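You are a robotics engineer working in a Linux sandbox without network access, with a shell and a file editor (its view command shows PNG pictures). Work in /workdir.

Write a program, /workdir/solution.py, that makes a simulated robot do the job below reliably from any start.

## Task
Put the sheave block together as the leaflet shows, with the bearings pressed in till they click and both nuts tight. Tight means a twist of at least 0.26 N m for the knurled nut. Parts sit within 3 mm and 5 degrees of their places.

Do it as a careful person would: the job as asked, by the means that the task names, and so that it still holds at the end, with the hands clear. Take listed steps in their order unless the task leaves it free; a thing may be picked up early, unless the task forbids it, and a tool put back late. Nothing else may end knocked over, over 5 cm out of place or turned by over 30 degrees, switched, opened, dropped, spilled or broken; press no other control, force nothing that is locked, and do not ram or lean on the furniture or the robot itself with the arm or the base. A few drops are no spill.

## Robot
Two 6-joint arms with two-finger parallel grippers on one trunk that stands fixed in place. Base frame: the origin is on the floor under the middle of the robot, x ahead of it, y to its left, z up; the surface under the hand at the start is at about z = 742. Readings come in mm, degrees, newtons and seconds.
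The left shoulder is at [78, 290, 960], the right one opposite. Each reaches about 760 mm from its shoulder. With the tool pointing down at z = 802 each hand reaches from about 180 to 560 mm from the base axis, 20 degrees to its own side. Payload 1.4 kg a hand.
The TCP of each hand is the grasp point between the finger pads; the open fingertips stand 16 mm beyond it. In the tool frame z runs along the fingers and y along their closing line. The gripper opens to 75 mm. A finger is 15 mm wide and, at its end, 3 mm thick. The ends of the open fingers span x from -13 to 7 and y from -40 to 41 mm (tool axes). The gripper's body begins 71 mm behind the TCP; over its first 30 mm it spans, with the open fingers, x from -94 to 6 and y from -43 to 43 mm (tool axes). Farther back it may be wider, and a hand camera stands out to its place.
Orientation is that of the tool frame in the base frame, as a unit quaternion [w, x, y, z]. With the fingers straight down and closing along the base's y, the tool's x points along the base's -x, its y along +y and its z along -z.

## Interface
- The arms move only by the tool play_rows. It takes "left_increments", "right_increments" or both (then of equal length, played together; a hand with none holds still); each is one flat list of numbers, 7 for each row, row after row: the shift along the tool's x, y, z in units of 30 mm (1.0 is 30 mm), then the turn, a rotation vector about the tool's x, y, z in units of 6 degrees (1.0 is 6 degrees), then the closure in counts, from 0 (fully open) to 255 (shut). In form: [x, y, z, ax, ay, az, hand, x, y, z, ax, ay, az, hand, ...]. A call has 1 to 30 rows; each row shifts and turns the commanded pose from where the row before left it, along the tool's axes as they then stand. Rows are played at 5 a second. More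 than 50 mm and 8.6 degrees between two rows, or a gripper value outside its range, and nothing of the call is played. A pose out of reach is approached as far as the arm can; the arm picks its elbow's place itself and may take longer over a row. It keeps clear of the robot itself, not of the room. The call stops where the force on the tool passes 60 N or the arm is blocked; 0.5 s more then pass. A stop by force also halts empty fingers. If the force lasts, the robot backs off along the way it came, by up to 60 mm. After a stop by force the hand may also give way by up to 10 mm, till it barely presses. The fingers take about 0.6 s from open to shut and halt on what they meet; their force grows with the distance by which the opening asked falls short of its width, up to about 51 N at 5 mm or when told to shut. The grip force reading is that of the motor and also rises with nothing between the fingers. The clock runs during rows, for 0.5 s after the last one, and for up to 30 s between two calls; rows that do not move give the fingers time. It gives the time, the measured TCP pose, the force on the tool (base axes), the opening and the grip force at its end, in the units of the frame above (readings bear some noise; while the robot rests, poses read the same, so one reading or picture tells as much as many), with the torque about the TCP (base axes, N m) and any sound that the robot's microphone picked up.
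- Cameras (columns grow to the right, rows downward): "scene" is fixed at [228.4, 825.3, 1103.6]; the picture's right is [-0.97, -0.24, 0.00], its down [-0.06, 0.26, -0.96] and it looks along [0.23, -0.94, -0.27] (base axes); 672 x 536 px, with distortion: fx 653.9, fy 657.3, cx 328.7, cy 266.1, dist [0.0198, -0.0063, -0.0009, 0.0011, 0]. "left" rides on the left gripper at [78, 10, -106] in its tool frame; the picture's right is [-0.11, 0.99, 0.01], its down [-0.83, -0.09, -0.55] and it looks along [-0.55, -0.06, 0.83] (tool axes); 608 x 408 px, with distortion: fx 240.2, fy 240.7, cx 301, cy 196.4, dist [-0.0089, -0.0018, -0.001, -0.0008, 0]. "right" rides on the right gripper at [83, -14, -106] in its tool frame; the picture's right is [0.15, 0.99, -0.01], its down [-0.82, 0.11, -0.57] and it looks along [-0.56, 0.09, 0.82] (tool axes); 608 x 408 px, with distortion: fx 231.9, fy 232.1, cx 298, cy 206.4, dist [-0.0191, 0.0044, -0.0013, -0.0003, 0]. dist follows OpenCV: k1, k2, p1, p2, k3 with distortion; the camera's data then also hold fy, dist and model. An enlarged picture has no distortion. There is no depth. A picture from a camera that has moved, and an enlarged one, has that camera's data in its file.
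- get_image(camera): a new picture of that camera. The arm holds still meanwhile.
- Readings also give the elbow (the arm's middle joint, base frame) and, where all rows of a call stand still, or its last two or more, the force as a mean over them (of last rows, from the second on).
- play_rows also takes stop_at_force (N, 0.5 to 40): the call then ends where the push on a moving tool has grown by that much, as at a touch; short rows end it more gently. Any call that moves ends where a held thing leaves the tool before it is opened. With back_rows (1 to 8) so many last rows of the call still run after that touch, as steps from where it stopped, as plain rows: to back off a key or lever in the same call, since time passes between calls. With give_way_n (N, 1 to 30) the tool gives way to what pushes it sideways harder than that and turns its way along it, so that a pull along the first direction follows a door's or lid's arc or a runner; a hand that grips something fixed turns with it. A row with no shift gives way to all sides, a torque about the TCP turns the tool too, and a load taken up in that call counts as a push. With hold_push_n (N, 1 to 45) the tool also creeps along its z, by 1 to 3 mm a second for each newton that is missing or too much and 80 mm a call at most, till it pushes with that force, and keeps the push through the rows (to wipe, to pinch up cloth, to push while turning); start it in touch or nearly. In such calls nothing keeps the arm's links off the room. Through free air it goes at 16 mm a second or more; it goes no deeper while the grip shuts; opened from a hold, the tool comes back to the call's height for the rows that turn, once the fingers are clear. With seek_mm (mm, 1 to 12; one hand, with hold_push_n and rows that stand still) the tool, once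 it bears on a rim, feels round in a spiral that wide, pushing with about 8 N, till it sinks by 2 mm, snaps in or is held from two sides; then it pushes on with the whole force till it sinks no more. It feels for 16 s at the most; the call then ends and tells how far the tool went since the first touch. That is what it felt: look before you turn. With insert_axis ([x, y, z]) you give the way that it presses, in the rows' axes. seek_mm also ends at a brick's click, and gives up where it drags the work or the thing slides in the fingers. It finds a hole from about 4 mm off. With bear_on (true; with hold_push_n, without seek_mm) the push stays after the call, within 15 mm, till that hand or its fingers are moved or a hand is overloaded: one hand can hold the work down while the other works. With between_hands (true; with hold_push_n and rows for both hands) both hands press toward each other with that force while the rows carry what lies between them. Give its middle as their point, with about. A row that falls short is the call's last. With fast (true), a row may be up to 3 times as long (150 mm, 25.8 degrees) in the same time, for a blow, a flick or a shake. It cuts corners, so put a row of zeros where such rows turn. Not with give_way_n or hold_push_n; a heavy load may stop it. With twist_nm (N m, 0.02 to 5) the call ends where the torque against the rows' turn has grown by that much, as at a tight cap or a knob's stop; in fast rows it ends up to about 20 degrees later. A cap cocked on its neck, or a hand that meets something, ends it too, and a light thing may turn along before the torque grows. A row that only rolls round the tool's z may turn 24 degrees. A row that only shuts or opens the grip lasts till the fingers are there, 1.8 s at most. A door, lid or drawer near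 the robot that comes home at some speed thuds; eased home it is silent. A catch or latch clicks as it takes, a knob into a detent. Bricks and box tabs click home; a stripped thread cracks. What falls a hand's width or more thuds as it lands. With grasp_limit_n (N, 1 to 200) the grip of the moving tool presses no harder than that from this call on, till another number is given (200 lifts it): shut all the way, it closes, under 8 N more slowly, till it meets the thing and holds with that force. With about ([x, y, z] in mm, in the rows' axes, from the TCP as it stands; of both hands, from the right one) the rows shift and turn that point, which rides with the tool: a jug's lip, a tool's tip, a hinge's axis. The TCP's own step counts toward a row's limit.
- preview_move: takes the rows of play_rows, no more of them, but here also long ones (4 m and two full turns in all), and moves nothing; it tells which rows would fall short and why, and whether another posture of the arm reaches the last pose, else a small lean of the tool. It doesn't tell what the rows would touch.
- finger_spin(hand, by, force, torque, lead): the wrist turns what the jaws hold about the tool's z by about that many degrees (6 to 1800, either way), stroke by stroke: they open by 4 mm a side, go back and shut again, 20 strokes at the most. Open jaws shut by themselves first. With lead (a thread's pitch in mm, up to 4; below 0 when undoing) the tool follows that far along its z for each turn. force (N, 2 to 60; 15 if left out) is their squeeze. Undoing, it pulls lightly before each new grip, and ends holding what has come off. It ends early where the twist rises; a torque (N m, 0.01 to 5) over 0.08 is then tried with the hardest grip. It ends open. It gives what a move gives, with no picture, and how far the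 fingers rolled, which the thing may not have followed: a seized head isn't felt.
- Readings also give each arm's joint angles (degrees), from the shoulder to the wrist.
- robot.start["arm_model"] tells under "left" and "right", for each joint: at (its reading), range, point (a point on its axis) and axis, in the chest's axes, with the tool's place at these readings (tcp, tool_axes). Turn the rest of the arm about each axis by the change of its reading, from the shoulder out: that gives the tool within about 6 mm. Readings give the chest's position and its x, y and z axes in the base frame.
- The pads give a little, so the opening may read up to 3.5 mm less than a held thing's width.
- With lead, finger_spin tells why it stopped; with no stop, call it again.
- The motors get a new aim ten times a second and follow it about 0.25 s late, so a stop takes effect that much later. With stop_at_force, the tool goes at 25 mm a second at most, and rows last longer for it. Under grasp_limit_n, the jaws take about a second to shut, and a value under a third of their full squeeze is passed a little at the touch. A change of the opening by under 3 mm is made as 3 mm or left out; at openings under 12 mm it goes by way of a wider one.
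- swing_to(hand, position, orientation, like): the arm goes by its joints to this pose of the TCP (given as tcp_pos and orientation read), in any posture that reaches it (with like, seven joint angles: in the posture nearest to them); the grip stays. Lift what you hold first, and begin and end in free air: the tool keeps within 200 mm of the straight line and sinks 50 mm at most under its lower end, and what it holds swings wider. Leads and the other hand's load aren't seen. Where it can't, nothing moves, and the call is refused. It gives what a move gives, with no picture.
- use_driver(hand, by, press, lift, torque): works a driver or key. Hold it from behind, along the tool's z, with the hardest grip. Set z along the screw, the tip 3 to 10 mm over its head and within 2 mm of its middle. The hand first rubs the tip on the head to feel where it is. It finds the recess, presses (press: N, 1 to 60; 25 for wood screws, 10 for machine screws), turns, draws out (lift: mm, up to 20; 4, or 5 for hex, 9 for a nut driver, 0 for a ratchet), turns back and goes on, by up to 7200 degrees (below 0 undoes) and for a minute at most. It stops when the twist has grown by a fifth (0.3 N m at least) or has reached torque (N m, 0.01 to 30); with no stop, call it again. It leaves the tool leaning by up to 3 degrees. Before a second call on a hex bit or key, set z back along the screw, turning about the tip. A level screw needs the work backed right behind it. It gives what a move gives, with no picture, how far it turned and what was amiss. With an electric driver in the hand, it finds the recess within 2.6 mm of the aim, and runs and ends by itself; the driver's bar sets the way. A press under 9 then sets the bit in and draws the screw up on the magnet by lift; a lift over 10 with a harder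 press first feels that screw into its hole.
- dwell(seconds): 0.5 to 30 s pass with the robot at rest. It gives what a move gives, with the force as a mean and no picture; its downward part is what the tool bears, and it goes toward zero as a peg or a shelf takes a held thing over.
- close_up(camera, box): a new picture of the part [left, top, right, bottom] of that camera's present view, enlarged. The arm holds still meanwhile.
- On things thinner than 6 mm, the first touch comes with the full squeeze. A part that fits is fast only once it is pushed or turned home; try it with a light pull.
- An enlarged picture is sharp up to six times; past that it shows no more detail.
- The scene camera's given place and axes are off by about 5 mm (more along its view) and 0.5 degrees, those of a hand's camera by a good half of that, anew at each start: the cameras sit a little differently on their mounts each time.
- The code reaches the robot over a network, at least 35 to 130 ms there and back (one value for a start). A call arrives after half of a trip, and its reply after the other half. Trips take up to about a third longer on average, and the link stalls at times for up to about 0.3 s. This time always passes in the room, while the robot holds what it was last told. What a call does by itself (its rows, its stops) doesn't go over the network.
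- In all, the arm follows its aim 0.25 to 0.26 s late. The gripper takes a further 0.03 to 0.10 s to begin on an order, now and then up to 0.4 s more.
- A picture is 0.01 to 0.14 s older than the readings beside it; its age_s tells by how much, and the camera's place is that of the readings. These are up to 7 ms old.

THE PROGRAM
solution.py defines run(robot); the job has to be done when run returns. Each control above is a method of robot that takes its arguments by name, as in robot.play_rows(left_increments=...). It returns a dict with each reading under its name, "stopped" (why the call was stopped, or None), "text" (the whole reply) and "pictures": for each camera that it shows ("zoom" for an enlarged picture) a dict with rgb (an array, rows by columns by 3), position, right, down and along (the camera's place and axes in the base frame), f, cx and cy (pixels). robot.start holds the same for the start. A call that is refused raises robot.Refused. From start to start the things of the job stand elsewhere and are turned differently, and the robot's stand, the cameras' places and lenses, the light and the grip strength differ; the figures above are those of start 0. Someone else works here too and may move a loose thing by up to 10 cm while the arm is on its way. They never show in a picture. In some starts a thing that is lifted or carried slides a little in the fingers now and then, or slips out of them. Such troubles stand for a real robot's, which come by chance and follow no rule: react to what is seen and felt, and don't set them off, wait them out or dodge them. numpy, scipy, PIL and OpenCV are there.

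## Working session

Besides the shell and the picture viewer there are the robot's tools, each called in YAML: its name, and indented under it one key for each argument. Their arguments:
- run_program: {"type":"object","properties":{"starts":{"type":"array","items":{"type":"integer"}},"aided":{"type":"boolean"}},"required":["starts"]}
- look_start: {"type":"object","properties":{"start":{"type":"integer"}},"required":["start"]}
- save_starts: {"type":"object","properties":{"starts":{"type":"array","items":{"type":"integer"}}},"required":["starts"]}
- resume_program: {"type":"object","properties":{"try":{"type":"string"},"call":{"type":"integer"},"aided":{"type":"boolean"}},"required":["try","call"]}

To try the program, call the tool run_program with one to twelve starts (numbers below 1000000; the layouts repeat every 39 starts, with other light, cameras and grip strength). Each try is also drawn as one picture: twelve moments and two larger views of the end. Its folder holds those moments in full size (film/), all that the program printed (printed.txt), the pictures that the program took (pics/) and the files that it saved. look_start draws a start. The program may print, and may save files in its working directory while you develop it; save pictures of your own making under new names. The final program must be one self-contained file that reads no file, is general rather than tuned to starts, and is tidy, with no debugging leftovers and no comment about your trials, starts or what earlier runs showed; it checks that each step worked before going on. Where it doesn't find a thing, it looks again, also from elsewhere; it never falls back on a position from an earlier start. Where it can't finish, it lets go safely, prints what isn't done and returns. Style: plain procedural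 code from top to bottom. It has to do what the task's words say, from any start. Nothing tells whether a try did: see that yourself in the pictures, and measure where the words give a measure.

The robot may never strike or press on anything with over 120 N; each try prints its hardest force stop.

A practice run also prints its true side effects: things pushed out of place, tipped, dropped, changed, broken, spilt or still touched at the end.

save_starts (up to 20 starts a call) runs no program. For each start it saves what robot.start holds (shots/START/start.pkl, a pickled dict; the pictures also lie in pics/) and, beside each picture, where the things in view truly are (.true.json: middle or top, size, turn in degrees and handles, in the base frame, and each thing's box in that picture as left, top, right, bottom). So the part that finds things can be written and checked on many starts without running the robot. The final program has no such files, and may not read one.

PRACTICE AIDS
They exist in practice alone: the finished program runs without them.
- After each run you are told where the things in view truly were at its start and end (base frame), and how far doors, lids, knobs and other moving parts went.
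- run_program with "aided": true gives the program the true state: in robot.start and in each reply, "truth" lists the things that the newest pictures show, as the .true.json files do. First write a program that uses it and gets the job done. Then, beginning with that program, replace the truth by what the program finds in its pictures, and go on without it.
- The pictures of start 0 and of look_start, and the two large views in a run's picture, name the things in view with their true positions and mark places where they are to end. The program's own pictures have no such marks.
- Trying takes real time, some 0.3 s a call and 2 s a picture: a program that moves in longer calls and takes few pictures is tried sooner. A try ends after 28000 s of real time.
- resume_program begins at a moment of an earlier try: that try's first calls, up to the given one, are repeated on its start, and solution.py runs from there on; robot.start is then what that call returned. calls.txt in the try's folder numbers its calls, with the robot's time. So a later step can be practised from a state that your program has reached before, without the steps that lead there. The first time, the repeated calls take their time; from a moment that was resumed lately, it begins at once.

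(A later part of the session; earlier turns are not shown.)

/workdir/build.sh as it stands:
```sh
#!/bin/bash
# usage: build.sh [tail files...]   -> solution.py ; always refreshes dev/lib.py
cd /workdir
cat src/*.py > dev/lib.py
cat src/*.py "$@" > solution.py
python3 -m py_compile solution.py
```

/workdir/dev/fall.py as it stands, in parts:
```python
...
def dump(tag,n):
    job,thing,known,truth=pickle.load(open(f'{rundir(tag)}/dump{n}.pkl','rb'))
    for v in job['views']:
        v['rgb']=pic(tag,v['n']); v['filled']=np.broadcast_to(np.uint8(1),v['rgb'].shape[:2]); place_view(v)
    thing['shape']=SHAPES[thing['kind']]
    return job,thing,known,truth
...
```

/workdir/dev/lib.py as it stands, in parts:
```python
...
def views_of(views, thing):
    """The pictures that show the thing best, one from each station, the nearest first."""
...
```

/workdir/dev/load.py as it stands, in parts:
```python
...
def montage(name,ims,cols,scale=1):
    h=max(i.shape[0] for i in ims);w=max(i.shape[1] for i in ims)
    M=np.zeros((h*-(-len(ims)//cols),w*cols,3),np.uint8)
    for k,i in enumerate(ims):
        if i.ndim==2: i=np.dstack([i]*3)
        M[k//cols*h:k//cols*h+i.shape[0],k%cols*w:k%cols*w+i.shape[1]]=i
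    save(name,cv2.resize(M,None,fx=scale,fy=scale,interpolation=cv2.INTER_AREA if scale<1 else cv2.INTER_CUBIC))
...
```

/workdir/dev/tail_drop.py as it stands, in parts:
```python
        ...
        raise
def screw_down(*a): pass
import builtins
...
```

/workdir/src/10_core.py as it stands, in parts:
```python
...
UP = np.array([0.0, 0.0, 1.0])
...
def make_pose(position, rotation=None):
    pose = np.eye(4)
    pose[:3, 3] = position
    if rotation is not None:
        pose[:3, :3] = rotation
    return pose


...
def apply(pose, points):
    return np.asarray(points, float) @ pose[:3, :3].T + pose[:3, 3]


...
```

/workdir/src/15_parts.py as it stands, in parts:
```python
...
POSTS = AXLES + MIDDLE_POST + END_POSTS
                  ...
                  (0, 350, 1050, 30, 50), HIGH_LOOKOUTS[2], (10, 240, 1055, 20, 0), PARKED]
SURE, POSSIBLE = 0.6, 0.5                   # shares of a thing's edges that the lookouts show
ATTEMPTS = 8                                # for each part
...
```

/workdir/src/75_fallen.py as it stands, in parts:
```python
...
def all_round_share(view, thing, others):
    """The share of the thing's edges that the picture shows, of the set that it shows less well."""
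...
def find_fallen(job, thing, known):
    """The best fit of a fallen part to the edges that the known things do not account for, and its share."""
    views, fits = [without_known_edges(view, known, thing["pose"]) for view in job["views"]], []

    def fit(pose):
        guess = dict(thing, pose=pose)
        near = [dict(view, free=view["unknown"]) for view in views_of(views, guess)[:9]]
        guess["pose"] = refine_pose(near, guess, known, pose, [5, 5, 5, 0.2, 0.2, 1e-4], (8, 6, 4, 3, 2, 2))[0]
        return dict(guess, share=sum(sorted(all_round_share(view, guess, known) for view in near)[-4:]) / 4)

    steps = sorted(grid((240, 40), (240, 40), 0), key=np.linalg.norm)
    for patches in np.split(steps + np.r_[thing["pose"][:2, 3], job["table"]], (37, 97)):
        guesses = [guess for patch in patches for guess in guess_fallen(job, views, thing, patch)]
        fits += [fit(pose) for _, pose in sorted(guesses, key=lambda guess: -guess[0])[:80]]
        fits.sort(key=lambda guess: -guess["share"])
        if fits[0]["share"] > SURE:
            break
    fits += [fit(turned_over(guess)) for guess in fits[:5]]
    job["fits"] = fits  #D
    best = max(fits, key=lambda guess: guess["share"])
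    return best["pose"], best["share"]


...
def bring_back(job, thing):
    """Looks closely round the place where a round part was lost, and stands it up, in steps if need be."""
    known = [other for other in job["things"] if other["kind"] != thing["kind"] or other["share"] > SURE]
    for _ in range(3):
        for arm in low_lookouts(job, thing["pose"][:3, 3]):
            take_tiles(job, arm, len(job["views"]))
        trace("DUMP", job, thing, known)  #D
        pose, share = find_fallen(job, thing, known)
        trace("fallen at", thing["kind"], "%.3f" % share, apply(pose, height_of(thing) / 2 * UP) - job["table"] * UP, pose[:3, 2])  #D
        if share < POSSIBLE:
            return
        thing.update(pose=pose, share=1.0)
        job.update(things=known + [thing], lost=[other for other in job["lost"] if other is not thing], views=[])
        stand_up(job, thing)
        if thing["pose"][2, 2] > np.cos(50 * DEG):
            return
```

```bash
cd /workdir; cat > /tmp/ed.py <<'E'
import sys,re; sys.path.insert(0,'dev'); from ed2 import *
f='src/75_fallen.py'
sub(f,'''        return dict(guess, share=sum(sorted(all_round_share(view, guess, known) for view in near)[-4:]) / 4)
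''','''        if np.linalg.norm((posts - guess["pose"][:3, 3])[:, :2], axis=1).min() < 4:
            return dict(guess, share=0)
        return dict(guess, share=sum(sorted(all_round_share(view, guess, known) for view in near)[-4:]) / 4)
''')
sub(f,'''for view in job["views"]], []

''','''for view in job["views"]], []
    posts = apply(job["plate"]["pose"], [(x, 0, 0) for x, _, _ in POSTS])

''')
sub(f,'if share < POSSIBLE:','if share < FAINT:')
sub('src/15_parts.py','SURE, POSSIBLE = 0.6, 0.5                   #','SURE, POSSIBLE, FAINT = 0.6, 0.5, 0.45      #')
E
python3 /tmp/ed.py; sed -i "s/^DROP=.*/DROP=lambda n,kind,par: kind!='cover' and (n+par)%2==0/" dev/tail_drop.py; ./build.sh dev/tail_log.py dev/tail_drop.py; cat dev/drops.sh
```

```text
#!/bin/bash
# summary of the drop tests of a run: dev/drops.sh 046
for f in /workdir/runs/$1_*/dev.txt; do echo "== ${f##*start}"; grep -E " (DROP|DUMP|stand_up|fallen|TROUBLE|GAVE UP|EXC) " $f | grep -v "test drop" | sed -E 's/array//g; s/ +/ /g; s/share 0.0//; s/ -?0\. -?0\. -?0\. \]/]/' | cut -c1-170; done
```

run_program:
  starts: [287,289,291,1005]
  aided: true

```text
start 287: the program ran to its end; ended at 1696 s after 1483 calls; force stops 0; side effects: none; picture: runs/047_start287/film.png
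truly, at the start (base frame, mm): pulley wall plate middle [487.0, 38.0, 773.0], turned 84.0 degrees; cover plate middle [392.0, 16.0, 751.0], turned -79.0 degrees; steel pillar middle [423.0, 283.0, 760.0], turned 115.0 degrees; brass spacer middle [481.0, -296.0, 742.0], turned -46.0 degrees; brass spacer middle [515.0, 219.0, 742.0], turned -32.0 degrees; pulley sheave middle [519.0, -139.0, 746.0], turned -100.0 degrees; keeper roller middle [476.0, 335.0, 759.0], turned -55.0 degrees; thick washer middle [576.0, 364.0, 754.0], turned -90.0 degrees; brass spacer middle [418.0, 160.0, 742.0], turned -66.0 degrees; brass spacer middle [402.0, -248.0, 742.0], turned -11.0 degrees; pulley sheave middle [394.0, -157.0, 746.0], turned -165.0 degrees; keeper roller middle [477.0, 177.0, 759.0], turned 164.0 degrees; thick washer middle [569.0, 304.0, 754.0], turned -99.0 degrees; flanged bearing middle [322.0, 2.0, 745.0], turned -13.0 degrees; knurled nut middle [337.0, -140.0, 744.0], turned -115.0 degrees; flanged bearing middle [331.0, -89.0, 745.0], turned 88.0 degrees
truly, at the end (base frame, mm): pulley wall plate middle [487.0, 38.0, 773.0], turned 84.0 degrees; cover plate middle [487.0, 38.0, 790.0], turned -96.0 degrees; steel pillar middle [487.0, 38.0, 766.0], turned 85.0 degrees; brass spacer middle [493.0, 92.0, 783.0], turned -29.0 degrees; pulley sheave middle [481.0, -15.0, 762.0], turned -76.0 degrees; keeper roller middle [497.0, 132.0, 765.0], turned -31.0 degrees; thick washer middle [481.0, -15.0, 794.0], turned 83.0 degrees; brass spacer middle [493.0, 92.0, 748.0], turned -65.0 degrees; brass spacer middle [481.0, -15.0, 748.0], turned 24.0 degrees; pulley sheave middle [492.0, 92.0, 762.0], turned 166.0 degrees; keeper roller middle [477.0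, -55.0, 765.0], turned 140.0 degrees; thick washer middle [493.0, 93.0, 794.0], turned -116.0 degrees; flanged bearing middle [481.0, -15.0, 770.0], turned 102.0 degrees; knurled nut middle [481.0, -15.0, 810.0], turned -112.0 degrees; flanged bearing middle [492.0, 92.0, 770.0], turned 131.0 degrees; knurled nut middle [493.0, 92.0, 810.0], turned -131.0 degrees
The sheave block is together: both bearings clicked and both nuts are tight.

start 289: the program ran to its end; ended at 2648 s after 2298 calls; force stops 0; side effects: none; picture: runs/047_start289/film.png
truly, at the start (base frame, mm): pulley wall plate middle [538.0, -49.0, 772.0], turned -88.0 degrees; cover plate middle [417.0, -43.0, 750.0], turned -115.0 degrees; steel pillar middle [426.0, 175.0, 759.0], turned 60.0 degrees; brass spacer middle [628.0, -359.0, 741.0], turned 167.0 degrees; brass spacer middle [411.0, 84.0, 741.0], turned 65.0 degrees; pulley sheave middle [422.0, -177.0, 745.0], turned 32.0 degrees; keeper roller middle [509.0, 284.0, 758.0], turned -108.0 degrees; thick washer middle [535.0, 213.0, 754.0], turned -79.0 degrees; brass spacer middle [501.0, 137.0, 741.0], turned 34.0 degrees; brass spacer middle [394.0, 276.0, 741.0], turned 7.0 degrees; pulley sheave middle [422.0, -313.0, 745.0], turned 159.0 degrees; keeper roller middle [487.0, 97.0, 758.0], turned -180.0 degrees; thick washer middle [551.0, 154.0, 754.0], turned -98.0 degrees; flanged bearing middle [496.0, -492.0, 744.0], turned -129.0 degrees; knurled nut middle [465.0, 205.0, 743.0], turned 47.0 degrees; flanged bearing middle [632.0, -260.0, 744.0], turned -1.0 degrees
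truly, at the end (base frame, mm): pulley wall plate middle [537.0, -49.0, 772.0], turned -88.0 degrees; cover plate middle [537.0, -50.0, 789.0], turned -88.0 degrees; steel pillar middle [538.0, -50.0, 765.0], turned 27.0 degrees; brass spacer middle [539.0, -103.0, 747.0], turned 31.0 degrees; pulley sheave middle [536.0, 4.0, 761.0], turned 70.0 degrees; keeper roller middle [535.0, 44.0, 764.0], turned -135.0 degrees; thick washer middle [536.0, 5.0, 793.0], turned -90.0 degrees; brass spacer middle [539.0, -104.0, 782.0], turned -75.0 degrees; brass spacer middle [536.0, 5.0, 782.0], turned -23.0 degrees; pulley sheave middle [539.0, -104.0, 761.0], turned -134.0 degrees; thick washer middle [538.0, -104.0, 793.0], turned -142.0 degrees; knurled nut middle [536.0, 5.0, 809.0], turned 15.0 degrees; flanged bearing middle [536.0, 4.0, 769.0], turned -75.0 degrees; knurled nut middle [539.0, -103.0, 809.0], turned -17.0 degrees; leaflet middle [497.0, 603.0, 869.0], turned 106.0 degrees
The sheave block is together: both bearings clicked and both nuts are tight.

start 291: the program ran to its end; ended at 2708 s after 2431 calls; force stops 0; side effects: none; picture: runs/047_start291/film.png
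truly, at the start (base frame, mm): pulley wall plate middle [553.0, 27.0, 770.0], turned -68.0 degrees; cover plate middle [443.0, 33.0, 747.0], turned 105.0 degrees; steel pillar middle [458.0, 199.0, 756.0], turned 115.0 degrees; brass spacer middle [394.0, 155.0, 738.0], turned -66.0 degrees; brass spacer middle [514.0, -70.0, 738.0], turned -171.0 degrees; pulley sheave middle [581.0, -300.0, 742.0], turned -118.0 degrees; keeper roller middle [382.0, 257.0, 756.0], turned -88.0 degrees; thick washer middle [473.0, 362.0, 751.0], turned 116.0 degrees; brass spacer middle [502.0, -196.0, 738.0], turned 138.0 degrees; brass spacer middle [580.0, 149.0, 738.0], turned 153.0 degrees; pulley sheave middle [422.0, -189.0, 742.0], turned -23.0 degrees; keeper roller middle [638.0, 11.0, 756.0], turned -136.0 degrees; thick washer middle [483.0, 299.0, 751.0], turned -111.0 degrees; flanged bearing middle [439.0, -131.0, 741.0], turned 85.0 degrees; knurled nut middle [371.0, 195.0, 740.0], turned 142.0 degrees; flanged bearing middle [574.0, -216.0, 741.0], turned -106.0 degrees
truly, at the end (base frame, mm): 
The sheave block is together: both bearings clicked and both nuts are tight.

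start 1005: the program ran to its end; ended at 3356 s after 3026 calls; force stops 0; side effects: tp roller0 was dropped, not set down; picture: runs/047_start1005/film.png
truly, at the start (base frame, mm): pulley wall plate middle [507.0, -10.0, 778.0], turned -103.0 degrees; cover plate middle [347.0, 17.0, 755.0], turned 92.0 degrees; steel pillar middle [519.0, 130.0, 772.0], turned -113.0 degrees; brass spacer middle [412.0, 257.0, 746.0], turned -68.0 degrees; brass spacer middle [307.0, -108.0, 746.0], turned -171.0 degrees; pulley sheave middle [481.0, -271.0, 750.0], turned 131.0 degrees; keeper roller middle [531.0, 375.0, 764.0], turned 85.0 degrees; thick washer middle [498.0, 238.0, 759.0], turned -78.0 degrees; brass spacer middle [378.0, 331.0, 746.0], turned -14.0 degrees; brass spacer middle [444.0, 17.0, 746.0], turned 32.0 degrees; pulley sheave middle [350.0, -241.0, 750.0], turned -92.0 degrees; keeper roller middle [367.0, 255.0, 764.0], turned -108.0 degrees; thick washer middle [479.0, 182.0, 759.0], turned -103.0 degrees; flanged bearing middle [504.0, -185.0, 749.0], turned 81.0 degrees; knurled nut middle [324.0, -392.0, 748.0], turned -68.0 degrees; flanged bearing middle [378.0, -388.0, 749.0], turned -146.0 degrees
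truly, at the end (base frame, mm): pulley wall plate middle [507.0, -10.0, 778.0], turned -103.0 degrees; cover plate middle [507.0, -10.0, 795.0], turned 76.0 degrees; steel pillar middle [507.0, -10.0, 770.0], turned -138.0 degrees; brass spacer middle [520.0, 43.0, 788.0], turned -99.0 degrees; brass spacer middle [495.0, -62.0, 752.0], turned -177.0 degrees; pulley sheave middle [520.0, 43.0, 766.0], turned 164.0 degrees; thick washer middle [519.0, 43.0, 798.0], turned -52.0 degrees; brass spacer middle [495.0, -63.0, 788.0], turned 60.0 degrees; pulley sheave middle [495.0, -63.0, 766.0], turned 14.0 degrees; keeper roller middle [529.0, 81.0, 770.0], turned -125.0 degrees; thick washer middle [495.0, -62.0, 798.0], turned -127.0 degrees; flanged bearing middle [520.0, 43.0, 775.0], turned 103.0 degrees; knurled nut middle [495.0, -63.0, 815.0], turned 7.0 degrees; flanged bearing middle [495.0, -63.0, 775.0], turned -105.0 degrees; knurled nut middle [520.0, 42.0, 815.0], turned -176.0 degrees; leaflet middle [482.0, 715.0, 874.0], turned 102.0 degrees
The sheave block is together: both bearings clicked and both nuts are tight.
```

```bash
cd /workdir; dev/drops.sh 047 | grep -v " DUMP " | cut -c1-135
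```

```text
== 1005/dev.txt
232 DROP spacer [-92.19 75.43 85.76]
429 DROP sheave [-61.52 3.63 90.73]
657 fallen at sheave 0.840 [ 400.9 -106.81 8.58] [ 0. -0.01 -1. ]
657 stand_up left 17.74 [ -6.56 38. 179.84 96.16] [378.76 340.31 771.43]
662 fallen sheave 0 [-0. 0.5 -0.]
716 fallen at sheave 0.752 [372.69 333.41 30.22] [ 0.31 -0.95 -0.07]
716 stand_up left 3.7 [-71.94 -22. 93.82 27.82] [ 350.58 -238.07 754.35]
720 fallen sheave 0 [ 0.13 2.2 -1.91]
784 DROP bearing [-166.83 13.1 88.82]
1018 DROP spacer [136.27 68.71 85.83]
1231 DROP pillar [ 7.18 1.09 88.2 ]
1459 fallen at pillar 0.761 [434.41 89.2 8.04] [-0.46 0.89 0. ]
1459 stand_up left 6.25 [-62.41 32. -89.96 11.96] [379.91 336.19 742.48]
1463 fallen pillar 0 [-0. 0.23 -0.44]
1479 TROUBLE the pillar is not where it was
1679 DROP roller [-63.92 7.83 87. ]
1908 fallen at roller 0.804 [523.43 -35.29 12.73] [ 0.88 -0.47 0.01]
1908 TROUBLE no hand can take the fallen roller
2137 fallen at roller 0.753 [522.86 -35.33 12.66] [-0.9 0.43 -0.01]
2137 TROUBLE no hand can take the fallen roller
2366 fallen at roller 0.797 [522.73 -34.84 13.44] [-0.89 0.45 -0. ]
2366 TROUBLE no hand can take the fallen roller
2595 fallen at roller 0.782 [523.26 -34.97 13.3 ] [-0.89 0.47 -0.01]
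2595 TROUBLE no hand can take the fallen roller
2595 GAVE UP roller
2634 DROP washer [107.9 21.88 87.63]
2837 DROP nut [99.1 64.01 87.62]
== 287/dev.txt
155 DROP spacer [-136.43 -10.4 85.15]
260 DROP sheave [44.64 1.74 87.12]
488 fallen at sheave 0.820 [430.09 55.3 20.34] [-0.2 -0.02 -0.98]
488 stand_up right 14.3 [ 20.21 38. -169.06 85.06] [ 403.27 -255.63 766.57]
491 fallen sheave 0 [ 0.87 -0.7 -0.12]
584 fallen at sheave 0.725 [ 406.99 -245.49 29.2 ] [-0.13 0.99 0.01]
584 stand_up right 2.53 [-82.74 26. -89.47 17.47] [ 479.92 -297.1 746.43]
587 fallen sheave 0 [0. 0. 0. 0. 0. 0.]
695 DROP bearing [-52.37 54.38 87.79]
923 fallen at bearing 0.659 [362.07 -3.09 11.82] [-0.98 -0.12 0.15]
923 stand_up right 2.61 [ 6.74 32. -81.22 3.22] [330.13 -86.75 738.7 ]
926 fallen bearing 0 [ 0.01 -0.99 -0.12]
1018 DROP spacer [-133. -9.92 83.78]
1133 DROP roller [102.72 1.09 86.56]
1303 DROP washer [ 56.71 -14.09 83.11]
1408 DROP nut [-155.19 93.11 87.89]
== 289/dev.txt
153 DROP spacer [27.02 -4.65 88.23]
365 fallen at spacer 0.931 [570.63 -81.67 6.56] [-0.04 0.01 1. ]
365 stand_up right 12.02 [32.56 20. -1.63 1.63] [418.7 83.76 734.91]
368 fallen spacer 0 [-1.5 4. 0.09]
439 DROP sheave [-35.15 59.82 92.17]
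547 DROP bearing [ 3.78 -19.69 90.53]
775 fallen at bearing 0.512 [549.69 -94.11 35.72] [ 0.71 0.29 -0.65]
775 TROUBLE no hand can take the fallen bearing
987 fallen at bearing 0.502 [616.05 -82.48 12.83] [ 0.89 -0.41 0.18]
987 TROUBLE no hand can take the fallen bearing
1207 fallen at bearing 0.500 [616.29 -82.34 12.78] [ 0.87 -0.46 0.19]
1207 stand_up right 28.05 [-28.23 38. 79.29 73.29] [410.86 72.25 745.94]
1210 fallen bearing 0 [ 0.38 -0.61 2.]
1303 fallen at bearing 0.582 [416.47 74.56 11.16] [0.64 0.7 0.32]
1303 stand_up left 3.01 [47.64 -4. 71.24 23.24] [ 425.56 -177.98 738.92]
1307 fallen bearing 0 [-0.24 4.31 -1.15]
1384 DROP spacer [53.72 15.86 85.38]
1608 fallen at roller 0.810 [487.84 126.76 5.34] [-0.24 0.97 0.01]
1608 stand_up left 7.14 [-75.82 32. -89.36 11.36] [415.69 80.32 736.08]
1612 fallen roller 0 [-0.02 -0.12 -1.58]
1710 fallen at spacer 0.726 [495.67 82.27 7.7 ] [-1. 0.03 -0. ]
1710 stand_up right 6.38 [ -1.65 38. -90.1 6.1 ] [ 427.36 -314.38 735.79]
1713 fallen spacer 0 [ 0. -0.97 1.03]
1780 DROP roller [ 6.61 57.61 88.28]
1992 fallen at roller 0.855 [439.33 -13.19 22.65] [-0.49 -0.87 0. ]
1992 stand_up right 2.13 [ 60.77 44. -89.74 0.26] [ 427.23 -313.74 734.88]
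1995 fallen roller 0 [ 0. 1.12 -0.05]
2122 DROP washer [ 3.02 -1.98 87.58]
2227 DROP nut [179.62 37.02 91.74]
== 291/dev.txt
153 DROP spacer [-129.55 76.7 86.35]
261 DROP sheave [46.82 -1.26 93.24]
489 fallen at sheave 0.733 [498.05 5.95 30.27] [-0.29 0.96 -0.03]
489 stand_up right 8.82 [-72.95 2. -91.5 43.5 ] [ 425.54 -196.28 752.87]
492 fallen sheave 0 [-0.04 0.52 1.73]
587 DROP bearing [-133.05 28.71 87.84]
722 DROP spacer [-62.04 26.29 83.99]
851 DROP roller [228.53 14.07 84.24]
1079 fallen at roller 0.839 [409.85 240.57 6.49] [-0.57 0.82 0. ]
1079 stand_up left 2.8 [-55.38 44. -89.85 0.15] [397.7 152.12 733.96]
1083 fallen roller 0 [-0. 0.03 -1.8]
1212 DROP washer [-26.34 -6.88 87.39]
1440 fallen at washer 0.449 [761.38 139.62 14.08] [ 0.98 -0.06 -0.17]
1440 TROUBLE no loose washer is to be seen
1668 fallen at washer 0.448 [753.29 137.87 17.91] [-0.7 -0.34 0.63]
1668 TROUBLE no loose washer is to be seen
1896 fallen at washer 0.426 [765.9 92.13 15.81] [-0.66 -0.75 0.08]
1896 TROUBLE no loose washer is to be seen
2124 fallen at washer 0.489 [766.55 92.69 13.21] [-0.59 -0.78 0.18]
2124 TROUBLE no hand can take the fallen washer
2124 GAVE UP washer
2163 DROP nut [-53.06 8.06 90.49]
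2391 fallen at nut 0.808 [475.1 -64.31 14.72] [-0.67 -0.74 0.01]
2391 stand_up right 1.68 [ 48.14 32. -89.26 11.26] [ 424.19 -188.91 736.02]
2394 fallen nut 0 [ 0. 0.74 -0.67]
```

```bash
cd /workdir; grep " DUMP washer" runs/047_start291/dev.txt | sed -E 's/array//g; s/ +/ /g' | cut -c1-220; cat > /tmp/e1.py <<'E'
import sys,time; sys.path.insert(0,'dev')
from fall import *
ims=[]
job,thing,known,truth=dump('047_291',1440)
p=job['plate']['pose'][:3,3]+25*UP
vs=views_of(job['views'],{'pose':make_pose(p)})[:8]
for v in vs: ims.append(v['rgb'])
montage('b',ims,4,0.6)
E
python3 /tmp/e1.py
```

```text
1440 DUMP washer [555.99 -2.53] [([507.0, 67.0], ([55.38, 58.38])), ([544.0, 50.0], ([5.38, 8.38]))]
1668 DUMP washer [555.99 -2.53] [([507.0, 67.0], ([55.38, 58.38])), ([544.0, 50.0], ([5.38, 8.38]))]
1896 DUMP washer [555.99 -2.53] [([507.0, 67.0], ([55.38, 58.38])), ([544.0, 50.0], ([5.38, 8.38]))]
2124 DUMP washer [555.99 -2.53] [([507.0, 67.0], ([55.38, 58.38])), ([544.0, 50.0], ([5.38, 8.38]))]
```

View /workdir/v/b.png

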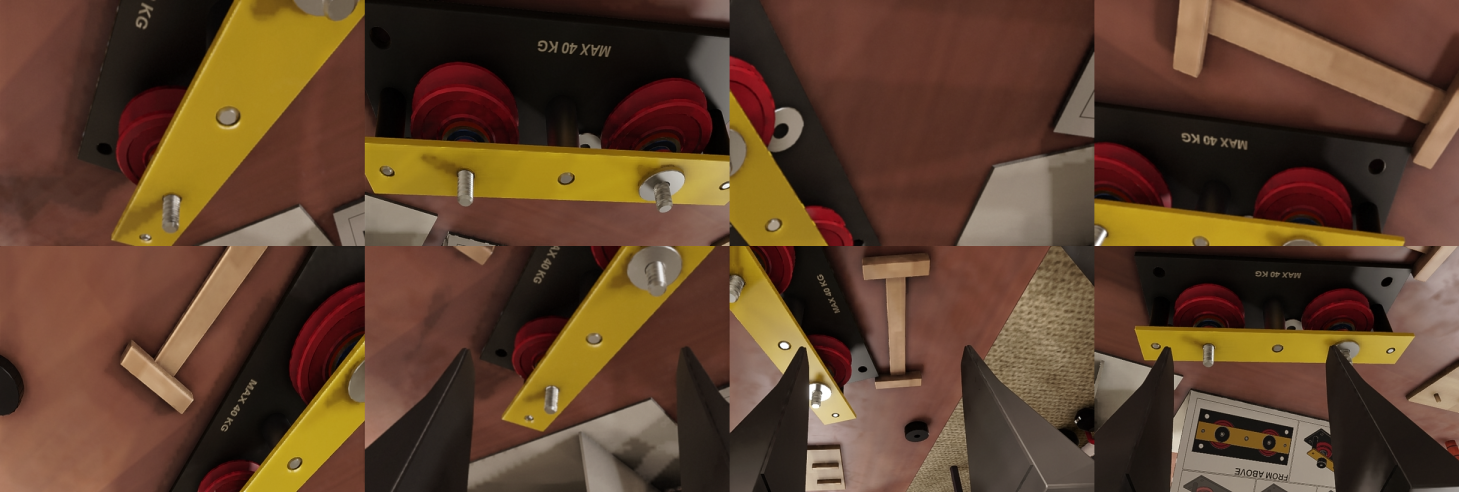

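```bash
cd /workdir; sed -i "s/^DROP=.*/DROP=lambda n,kind,par: kind in('cover','nut')/; s/^def screw_down/def _screw_down/" dev/tail_drop.py; ./build.sh dev/tail_log.py dev/tail_drop.py
```

```text
(no output)
```

run_program:
  starts: [291,284,1004,1002]
  aided: true

```text
start 291: the program ran to its end; ended at 1965 s after 1657 calls; force stops 0; side effects: none; picture: runs/048_start291/film.png
truly, at the start (base frame, mm): pulley wall plate middle [553.0, 27.0, 770.0], turned -68.0 degrees; cover plate middle [443.0, 33.0, 747.0], turned 105.0 degrees; steel pillar middle [458.0, 199.0, 756.0], turned 115.0 degrees; brass spacer middle [394.0, 155.0, 738.0], turned -66.0 degrees; brass spacer middle [514.0, -70.0, 738.0], turned -171.0 degrees; pulley sheave middle [581.0, -300.0, 742.0], turned -118.0 degrees; keeper roller middle [382.0, 257.0, 756.0], turned -88.0 degrees; thick washer middle [473.0, 362.0, 751.0], turned 116.0 degrees; brass spacer middle [502.0, -196.0, 738.0], turned 138.0 degrees; brass spacer middle [580.0, 149.0, 738.0], turned 153.0 degrees; pulley sheave middle [422.0, -189.0, 742.0], turned -23.0 degrees; keeper roller middle [638.0, 11.0, 756.0], turned -136.0 degrees; thick washer middle [483.0, 299.0, 751.0], turned -111.0 degrees; flanged bearing middle [439.0, -131.0, 741.0], turned 85.0 degrees; knurled nut middle [371.0, 195.0, 740.0], turned 142.0 degrees; flanged bearing middle [574.0, -216.0, 741.0], turned -106.0 degrees
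truly, at the end (base frame, mm): pulley wall plate middle [537.0, 16.0, 770.0], turned -65.0 degrees; cover plate middle [537.0, 16.0, 787.0], turned 115.0 degrees; steel pillar middle [537.0, 16.0, 762.0], turned 100.0 degrees; brass spacer middle [514.0, 65.0, 780.0], turned -14.0 degrees; brass spacer middle [560.0, -33.0, 780.0], turned -144.0 degrees; pulley sheave middle [514.0, 65.0, 758.0], turned -45.0 degrees; keeper roller middle [497.0, 101.0, 762.0], turned -103.0 degrees; thick washer middle [514.0, 65.0, 790.0], turned 122.0 degrees; pulley sheave middle [560.0, -33.0, 758.0], turned 3.0 degrees; keeper roller middle [577.0, -68.0, 762.0], turned -137.0 degrees; thick washer middle [560.0, -32.0, 790.0], turned -113.0 degrees; flanged bearing middle [514.0, 65.0, 767.0], turned 111.0 degrees; knurled nut middle [514.0, 65.0, 799.0], turned -135.0 degrees; flanged bearing middle [560.0, -33.0, 767.0], turned -81.0 degrees; knurled nut middle [560.0, -33.0, 799.0], turned -156.0 degrees; leaflet middle [468.0, 778.0, 866.0], turned 76.0 degrees
The sheave block is together: both bearings clicked and both nuts are tight.

start 284: the program ran to its end; ended at 1881 s after 1534 calls; force stops 0; side effects: none; picture: runs/048_start284/film.png
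truly, at the start (base frame, mm): pulley wall plate middle [500.0, 2.0, 779.0], turned -92.0 degrees; cover plate middle [398.0, -56.0, 757.0], turned -57.0 degrees; steel pillar middle [282.0, 244.0, 765.0], turned -176.0 degrees; brass spacer middle [376.0, 95.0, 748.0], turned 40.0 degrees; brass spacer middle [257.0, 111.0, 748.0], turned 59.0 degrees; pulley sheave middle [369.0, -353.0, 752.0], turned -69.0 degrees; keeper roller middle [386.0, 209.0, 765.0], turned 143.0 degrees; thick washer middle [463.0, 235.0, 760.0], turned -94.0 degrees; brass spacer middle [276.0, 197.0, 748.0], turned -126.0 degrees; brass spacer middle [415.0, -273.0, 748.0], turned 168.0 degrees; pulley sheave middle [518.0, -291.0, 752.0], turned 58.0 degrees; keeper roller middle [376.0, 163.0, 765.0], turned 29.0 degrees; thick washer middle [468.0, 179.0, 760.0], turned 91.0 degrees; flanged bearing middle [303.0, -350.0, 751.0], turned 45.0 degrees; knurled nut middle [304.0, 58.0, 750.0], turned -53.0 degrees; flanged bearing middle [318.0, 104.0, 751.0], turned -130.0 degrees
truly, at the end (base frame, mm): pulley wall plate middle [497.0, 1.0, 779.0], turned -92.0 degrees; cover plate middle [498.0, 1.0, 796.0], turned -92.0 degrees; steel pillar middle [497.0, 2.0, 771.0], turned 150.0 degrees; brass spacer middle [499.0, 56.0, 754.0], turned 52.0 degrees; brass spacer middle [499.0, 55.0, 789.0], turned 93.0 degrees; pulley sheave middle [496.0, -53.0, 768.0], turned -7.0 degrees; keeper roller middle [500.0, 95.0, 771.0], turned 139.0 degrees; thick washer middle [499.0, 55.0, 799.0], turned -103.0 degrees; brass spacer middle [495.0, -53.0, 754.0], turned -146.0 degrees; pulley sheave middle [499.0, 55.0, 768.0], turned 103.0 degrees; keeper roller middle [494.0, -93.0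, 771.0], turned -1.0 degrees; thick washer middle [496.0, -53.0, 800.0], turned 80.0 degrees; flanged bearing middle [496.0, -53.0, 776.0], turned 28.0 degrees; knurled nut middle [495.0, -53.0, 808.0], turned 28.0 degrees; flanged bearing middle [499.0, 55.0, 776.0], turned -83.0 degrees; knurled nut middle [499.0, 55.0, 808.0], turned -133.0 degrees
The sheave block is together: both bearings clicked and both nuts are tight.

start 1004: the program ran to its end; ended at 1930 s after 1676 calls; force stops 0; side effects: none; picture: runs/048_start1004/film.png
truly, at the start (base frame, mm): pulley wall plate middle [591.0, -66.0, 772.0], turned -87.0 degrees; cover plate middle [429.0, -136.0, 750.0], turned 77.0 degrees; steel pillar middle [485.0, 123.0, 759.0], turned -126.0 degrees; brass spacer middle [547.0, 355.0, 741.0], turned -47.0 degrees; brass spacer middle [472.0, -385.0, 741.0], turned 43.0 degrees; pulley sheave middle [565.0, -298.0, 745.0], turned 13.0 degrees; keeper roller middle [426.0, 182.0, 758.0], turned -135.0 degrees; thick washer middle [593.0, 231.0, 754.0], turned -119.0 degrees; brass spacer middle [385.0, -267.0, 741.0], turned -1.0 degrees; brass spacer middle [617.0, 69.0, 741.0], turned 160.0 degrees; pulley sheave middle [478.0, -287.0, 745.0], turned -80.0 degrees; keeper roller middle [488.0, -39.0, 758.0], turned 155.0 degrees; thick washer middle [587.0, 178.0, 754.0], turned -107.0 degrees; flanged bearing middle [505.0, -9.0, 744.0], turned -119.0 degrees; knurled nut middle [517.0, 181.0, 743.0], turned 162.0 degrees; flanged bearing middle [578.0, -416.0, 744.0], turned 154.0 degrees
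truly, at the end (base frame, mm): 
The sheave block is together: both bearings clicked and both nuts are tight.

start 1002: the program ran to its end; ended at 740 s after 615 calls; force stops 0; side effects: none; picture: runs/048_start1002/film.png
truly, at the start (base frame, mm): pulley wall plate middle [524.0, -14.0, 769.0], turned -88.0 degrees; cover plate middle [367.0, -8.0, 747.0], turned 94.0 degrees; steel pillar middle [335.0, 149.0, 755.0], turned 76.0 degrees; brass spacer middle [334.0, 198.0, 738.0], turned -33.0 degrees; brass spacer middle [453.0, 126.0, 738.0], turned 164.0 degrees; pulley sheave middle [424.0, -225.0, 742.0], turned 136.0 degrees; keeper roller middle [566.0, 405.0, 755.0], turned 76.0 degrees; thick washer middle [409.0, 312.0, 750.0], turned -101.0 degrees; brass spacer middle [478.0, 160.0, 738.0], turned -12.0 degrees; brass spacer middle [476.0, -422.0, 738.0], turned 124.0 degrees; pulley sheave middle [507.0, -247.0, 742.0], turned 120.0 degrees; keeper roller middle [494.0, 178.0, 755.0], turned 169.0 degrees; thick washer middle [406.0, 248.0, 750.0], turned -94.0 degrees; flanged bearing middle [515.0, -327.0, 741.0], turned -164.0 degrees; knurled nut middle [353.0, -164.0, 740.0], turned -144.0 degrees; flanged bearing middle [324.0, -253.0, 741.0], turned -179.0 degrees
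truly, at the end (base frame, mm): pulley wall plate middle [525.0, -13.0, 769.0], turned -88.0 degrees; cover plate middle [459.0, -2.0, 735.0], turned 94.0 degrees; steel pillar middle [525.0, -13.0, 761.0], turned 50.0 degrees; brass spacer middle [524.0, 41.0, 779.0], turned -43.0 degrees; brass spacer middle [524.0, 41.0, 744.0], turned 139.0 degrees; pulley sheave middle [527.0, -66.0, 758.0], turned 175.0 degrees; thick washer middle [409.0, 312.0, 750.0], turned -101.0 degrees; brass spacer middle [527.0, -67.0, 779.0], turned -49.0 degrees; keeper roller middle [523.0, 81.0, 761.0], turned 159.0 degrees; thick washer middle [406.0, 248.0, 750.0], turned -94.0 degrees; knurled nut middle [353.0, -164.0, 740.0], turned -144.0 degrees; flanged bearing middle [524.0, 41.0, 766.0], turned -141.0 degrees; knurled nut middle [428.0, -43.0, 740.0], turned 115.0 degrees; leaflet middle [459.0, 736.0, 865.0], turned 96.0 degrees; peg board middle [434.0, 276.0, 743.0], turned -94.0 degrees
Not finished, as a cover could not be fitted in 5 attempts. Still to be fitted: 1 x cover, 2 x washer, 2 x nut.
```

```bash
cd /workdir; dev/drops.sh 048 | grep -v " DUMP " | cut -c1-135; grep -A28 " DROP cover" runs/048_start1002/dev.txt | sed -E 's/array//g; s/ +/ /g' | cut -c1-150
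```

```text
== 1002/dev.txt
404 DROP cover [-3.17 4.12 96.64]
456 TROUBLE no hand can take the cover to its post
508 TROUBLE no hand can take the cover to its post
560 TROUBLE no hand can take the cover to its post
612 TROUBLE no hand can take the cover to its post
612 GAVE UP cover
== 1004/dev.txt
537 TROUBLE the left arm stopped: stopped in row 5 (left hand): the held thing left the tool; the commanded pose is now the measured on
601 DROP cover [ -5.77 85.94 100.17]
764 DROP nut [-51.93 8.74 87.65]
1174 DROP nut [161.04 -23.02 89.03]
== 284/dev.txt
563 DROP cover [-29.78 35.54 98.68]
695 TROUBLE the fingers closed to 0.0 mm on the cover
700 TROUBLE the cover has moved
797 DROP nut [-28.14 50.34 88.19]
1123 DROP nut [-56.37 81.28 86.25]
== 291/dev.txt
492 DROP cover [21.61 39.56 93.82]
628 DROP nut [63.81 4.88 89.03]
856 fallen at nut 0.848 [458.91 156.82 14.24] [-0.98 -0.22 0.01]
856 stand_up left 1.76 [ 12.8 32. -89.65 11.65] [386.45 251.97 735.8 ]
860 fallen nut 0 [-0. 0.6 -0.38]
1283 DROP nut [-55.32 79.15 88.71]
404 DROP cover [-3.17 4.12 96.64]
404 TROUBLE test drop
456 found pl71 bo81 co76 nu83 nu82 wa82 wa81 []
456 TROUBLE no hand can take the cover to its post
508 found pl70 bo83 co78 nu87 nu83 wa80 wa80 []
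508 TROUBLE no hand can take the cover to its post
560 found pl70 bo85 co79 nu88 nu82 wa79 wa78 []
560 TROUBLE no hand can take the cover to its post
612 found pl73 bo82 co77 nu85 nu80 wa80 wa79 []
612 TROUBLE no hand can take the cover to its post
612 GAVE UP cover
```

```bash
cd /workdir; cat src/60_hands.py
```

```text
# ---------------------------------------------------------------- handling
def holds(arm):
    return arm["held"] is not None and -4 < arm["gap"] - GRIPS[arm["held"]["kind"]][0] < 2


def raised(job, arm, tool):
    """The pose at or over this one where the hand and its load pass over all the parts."""
    lowest = lowest_of(arm["held"], tool @ arm["hold"]) if arm["held"] else apply(tool, PINCH)[2] - 8
    return within_reach(arm, shifted(tool, max(job["table"] + CARRY_HEIGHT - lowest, 0) * UP))


def around_shoulder(arm, bearing, reach, height, tilt, roll=0.0):
    spot = arm["base"] * (1, 1, 0) + (reach * np.cos(bearing), reach * np.sin(bearing), height)
    return hand_pose(spot, bearing + roll, tilt)


def way_margin(job, arm, corners):
    """How far the hand stays from the stands on this way; a joint past its end counts as near."""
    poses = [pose for ends in zip(corners, corners[1:]) for pose in line(*ends, 30)]
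    return min(min(clearance(job, arm, pose, (0, FULL_GAP), job["clutter"]), 35 + 5 * joint_room(arm, pose) / DEG)
               for pose in poses)


def route(job, arm, start, end):
    """The corners of a way between two raised poses: straight, or else round by the arm's middle reach."""
    enough = min(25, way_margin(job, arm, [start, start]) - 1, way_margin(job, arm, [end, end]) - 1)
    if way_margin(job, arm, [start, end]) > enough:
        return [start, end]
    bearing = np.mean([bearing_from(arm, pose[:3, 3]) for pose in (start, end)])
    height, tilt = max(start[2, 3], end[2, 3]), max(hand_angles(pose)[1] for pose in (start, end))
    ways = [[start, around_shoulder(arm, bearing, reach, height, tilt), end] for reach in (400, 350, 300, 250)]
    return max([[start, end]] + ways, key=lambda corners: min(way_margin(job, arm, corners), enough))


def lookout_pose(arm, bearing, reach, height, tilt, roll):
    return around_shoulder(arm, arm["side"] * bearing * DEG, reach, height, tilt * DEG, arm["side"] * roll * DEG)


def park(job, arm):
    if not arm["parked"]:
        start = raised(job, arm, tool_pose(arm))
        drawn_in = around_shoulder(arm, bearing_from(arm, start[:3, 3]), 275, 1035, 18 * DEG)
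        move(job, arm, *route(job, arm, start, drawn_in), lookout_pose(arm, *PARKED), step=40)
        arm["parked"] = True


def travel(job, arm, goal):
    for other in job["arms"]:
        if other is not arm:
            park(job, other)
    arm["parked"] = False
    move(job, arm, *route(job, arm, raised(job, arm, tool_pose(arm)), raised(job, arm, goal)))
    steady(job, arm)
    if raised(job, arm, goal)[2, 3] > goal[2, 3] + 7:
        move(job, arm, goal, step=10)


def settle_at(job, arm, goal):
    for _ in range(3):
        move(job, arm, goal, step=8)
        miss = apply(tool_pose(arm), PINCH) - apply(goal, PINCH)
        trace("settle", turn("z", -hand_angles(goal)[0]) @ miss)  #D
        if np.all(abs(miss) < 1.5):
            break


def centre_on(job, arm, washer, tool):
    """Gets the open fingers evenly round a washer, which one finger alone would push off its bar."""
    for _ in range(5):
        seen = look_at(job, arm, washer, 4)
        trace("centre", apply(invert(tool_pose(arm)), washer["pose"][:3, 3]))  #D
        if not seen or abs(apply(invert(tool_pose(arm)), washer["pose"][:3, 3])[1]) < 0.7:
            break
        move(job, arm, tool @ make_pose(apply(invert(tool), washer["pose"][:3, 3]) * (0, 1, 0)), step=8)


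def grasp(job, plan):
    arm, thing = plan["arm"], plan["thing"]
    tool = grip_pose(thing, thing["pose"], plan["take"], plan["tilt"], plan["along"])
    too_low = plan.get("floor", job["table"]) - apply(tool, FINGER_CORNER)[2] - 0.5
    settle_at(job, arm, shifted(tool, max(too_low, 0) * UP))
    if thing["kind"] == "washer" and thing["rest"] > BOARD_THICKNESS:
        centre_on(job, arm, thing, tool)
    shut(job, arm, 200 if thing["kind"] == "cover" else 25)
    trace("shut", arm["gap"], job["reply"][arm["name"] + "_gripper_force"])  #D
    squared = make_pose(thing["pose"][:3, 3], turn("z", plan["take"]) @ turn("y", plan.get("lean", 0)))
    pose = thing["pose"] if thing["kind"] == "cover" else squared
    arm["held"], arm["hold"], arm["source"] = thing, invert(tool_pose(arm)) @ pose, pose
    arm["hold"][1, 3] = 0
    if not holds(arm):
        arm["held"], thing["failed"] = None, thing.get("failed", []) + [plan["take"]]
        raise Trouble(f"the fingers closed to {arm['gap']} mm on the {thing['kind']}")


def pick(job, plan):
    arm, thing, planned = plan["arm"], plan["thing"], plan["thing"]["pose"]

    def above():
        grip = grip_pose(thing, thing["pose"], plan["take"], plan["tilt"], plan["along"])
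        return within_reach(arm, shifted(grip, (height_of(thing) - GRIPS[thing["kind"]][1] + 14) * UP))

    def check():
        must_see(job, arm, thing)
        if np.linalg.norm((thing["pose"] - planned)[:2, 3]) > 14:
            raise Trouble(f"the {thing['kind']} has moved")

    arm["grip"] = FULL_GAP
    travel(job, arm, raised(job, arm, above()))
    check()
    arm["grip"] = opening_for(thing)
    move(job, arm, above(), step=15)
    check()
    grasp(job, plan)
    if thing["rest"] == 0:
        job["spots"].append(arm["source"][:3, 3])
    move(job, arm, raised(job, arm, tool_pose(arm)), step=15)
    look_at_held(job, arm)


def let_go(job, arm, gap):
    arm["held"] = None
    play(job, arm, [arm["q"]] * 3, [arm["grip"], gap, gap])
    move(job, arm, raised(job, arm, tool_pose(arm)), step=15)


def put_down(job, arm, pose):
    """Sets the held part down at this pose, as upright as the arm can get it."""
    thing, tool = arm["held"], pose @ invert(arm["hold"])
    heading, tilt = hand_angles(tool)
    for other in sorted(TILTS, key=lambda other: abs(other - tilt)):
        if joint_room(arm, tool) < 0 or hand_angles(tool)[1] > TILTS.max() + DEG:
            tool = hand_pose(apply(tool, PINCH), heading, other)
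    travel(job, arm, shifted(tool, 15 * UP))
    peck(job, arm, tool, 8, 4)
    let_go(job, arm, opening_for(thing))
    thing["pose"], thing["rest"] = pose, thing["rest"] * (pose[2, 3] > job["table"] + 5)


# ---------------------------------------------------------------- putting a part on its post
def tool_over(job, plan, height):
    """The tool's pose with the held part's foot at this height over its post."""
    arm, plate = plan["arm"], job["plate"]["pose"]
    yaw = plan["put"] - yaw_of(plate)
    if arm["held"]["kind"] == "cover":
        yaw = np.pi * round((yaw + (arm["hold"][1, 1] < 0) * np.pi) / np.pi)
    return plate @ make_pose((plan["post"][0], 0, height), turn("z", yaw)) @ invert(arm["hold"])


def held_offset(job, plan):
    """Where the held part's foot is, from the foot of its post."""
    return plan["thing"]["pose"][:3, 3] - apply(job["plate"]["pose"], (plan["post"][0], 0, 0))


def peck(job, arm, tool, rise, depth):
    """Comes straight down through this pose, with every joint already on its way when it gets there."""
    poses = [shifted(tool, height * UP) for height in np.linspace(rise, -depth, 1 + round((rise + depth) / 2.5))]
    way = np.where(joints_for(arm, poses[-1]) - joints_for(arm, poses[0]) > -0.1 * DEG, 1.0, -1.0)
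    aims = [aim_for(arm, pose, way) for pose in poses]
    swing(job, arm, aims[0] - way * (2 * arm["lag"] + 0.5 * DEG))
    play(job, arm, aims[:1] + aims)


def wiggle(job, arm):
    """Stirs a part that has caught on its post, while bearing down a little."""
    tool = tool_pose(arm)
    poses = [shifted(tool, turn("z", 2.6 * k) @ (2.5, 0, -0.7 * k)) @ make_pose(0, turn("z", (-1) ** k * 0.7 * DEG))
             for k in range(10) for _ in range(2)]
    play(job, arm, lead(arm, poses + [shifted(tool, -6 * UP)])[0])


def miss_on_post(job, plan):
    """How far the held part, which rests on a post, is seen to stand off it: a shift and a turn."""
    arm, thing = plan["arm"], plan["thing"]
    look_at(job, arm, job["plate"], 4)
    look_at_held(job, arm)
    yaw = wrap(yaw_of(thing["pose"]) - yaw_of(job["plate"]["pose"]), np.pi) * (thing["kind"] == "cover")
    return held_offset(job, plan) * (1, 1, 0), yaw


def thread_on(job, plan, floor):
    """Brings the held part over its post, and lowers it to `floor` or till it catches."""
    arm, thing = plan["arm"], plan["thing"]
    top = (AXLES[0] if thing["kind"] == "cover" else plan["post"])[2]
    frame = turn("z", -plan["put"])  #D
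    if thing["kind"] == "cover":            # from right over the posts it would hide them
        across = job["plate"]["pose"][:3, 1]
        travel(job, arm, shifted(tool_over(job, plan, top + 16), -35 * across * np.sign(across[0])))
        must_see(job, arm, job["plate"])
        move(job, arm, tool_over(job, plan, top + 12), step=10)
        look_at(job, arm, job["plate"], 4)
    else:
        travel(job, arm, tool_over(job, plan, top + 12))
        must_see(job, arm, job["plate"])
    look_at_held(job, arm)
    goal = tool_over(job, plan, top) @ arm["hold"]
    # Where the post may truly be, from where it is seen; the camera errs most along its view.
    spots = grid((5, 0.25), (2.5, 0.25), 0)
    odds = (1 + (spots[:, 0] / 1.8) ** 2 + (spots[:, 1] / 0.8) ** 2) ** -2
    spots = spots @ turn("z", plan["put"]).T
    for _ in range(20):
        tool = goal @ invert(arm["hold"])
        if elbow_at(arm, shifted(tool, 8 * UP)) < 30 * DEG or abs(hand_angles(tool)[1] - plan["tilt"]) > 10 * DEG:
            raise Trouble(f"the {thing['kind']} sits askew in the fingers")
        peck(job, arm, tool, 8, 10)
        trace("peck", frame @ held_offset(job, plan) - top * UP, frame @ job["reply"][arm["name"] + "_ft_force"])  #D
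        if held_offset(job, plan)[2] < top - 5 and np.linalg.norm(held_offset(job, plan)[:2]) < 4.5:
            break
        miss, yaw = miss_on_post(job, plan)
        odds *= 1 - 0.8 * np.exp(-np.sum((spots - miss) ** 2, axis=1))
        trace("miss", frame @ spots[odds.argmax()], yaw / DEG, frame @ held_offset(job, plan) - top * UP, frame @ thing["pose"][:3, 2] / DEG)  #D
        goal = make_pose(goal[:3, 3] + 0.8 * (spots[odds.argmax()] - miss), turn("z", -0.8 * yaw) @ goal[:3, :3])
    else:
        raise Trouble(f"the {thing['kind']} does not go onto its post")
    bias = np.clip(held_offset(job, plan), -1.5, 1.5) * (0.6, 0.6, 0)
    for level in [THREAD_END - 10] * (floor < THREAD_END - 10 < top - 20) + [floor]:
        move(job, arm, shifted(tool_over(job, plan, level), bias), step=6)
        trace("lower", level, frame @ held_offset(job, plan), frame @ job["reply"][arm["name"] + "_ft_force"])  #D
        if held_offset(job, plan)[2] > level + 5:
            break


def build_in(job, thing, x, height):
    """Makes a part that is home a piece of the wall plate's shape."""
    shape = dict(job["plate"]["shape"])
    for key, solids in thing["shape"].items():
        shift = {"slabs": (0, 0, height, height), "rings": (x, 0, 0, height)}.get(key, (x, 0, 0, height, height))
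        shape[key] = shape.get(key, []) + [tuple(np.add(solid, shift)) for solid in solids]
    job["plate"]["shape"], job["placed"] = shape, None
    job["things"] = [other for other in job["things"] if other is not thing]


def ease_down(job, plan, seat):
    """Sees that a part has slid down to its seat; while it has not, stirs it and lifts it by turns."""
    arm, thing, x = plan["arm"], plan["thing"], plan["post"][0]
    for count in range(10):
        last = held_offset(job, plan)[2]
        height = height_on_post(job, arm, thing, x, [seat, last] if last > seat + 3 else [seat])
        if height < seat + SLACK.get(thing["kind"], 2.2):
            return
        settle_at(job, arm, grip_pose(thing, thing["pose"], plan["put"], plan["tilt"], plan["along"]))
        shut(job, arm, 25)
        if count % 2:
            move(job, arm, shifted(tool_pose(arm), turn("z", 1.2 * count) @ (1.5, 0, 7)), step=3)
        else:
            wiggle(job, arm)
        let_go(job, arm, opening_for(thing))
    raise Trouble(f"the {thing['kind']} does not slide down its post")
```

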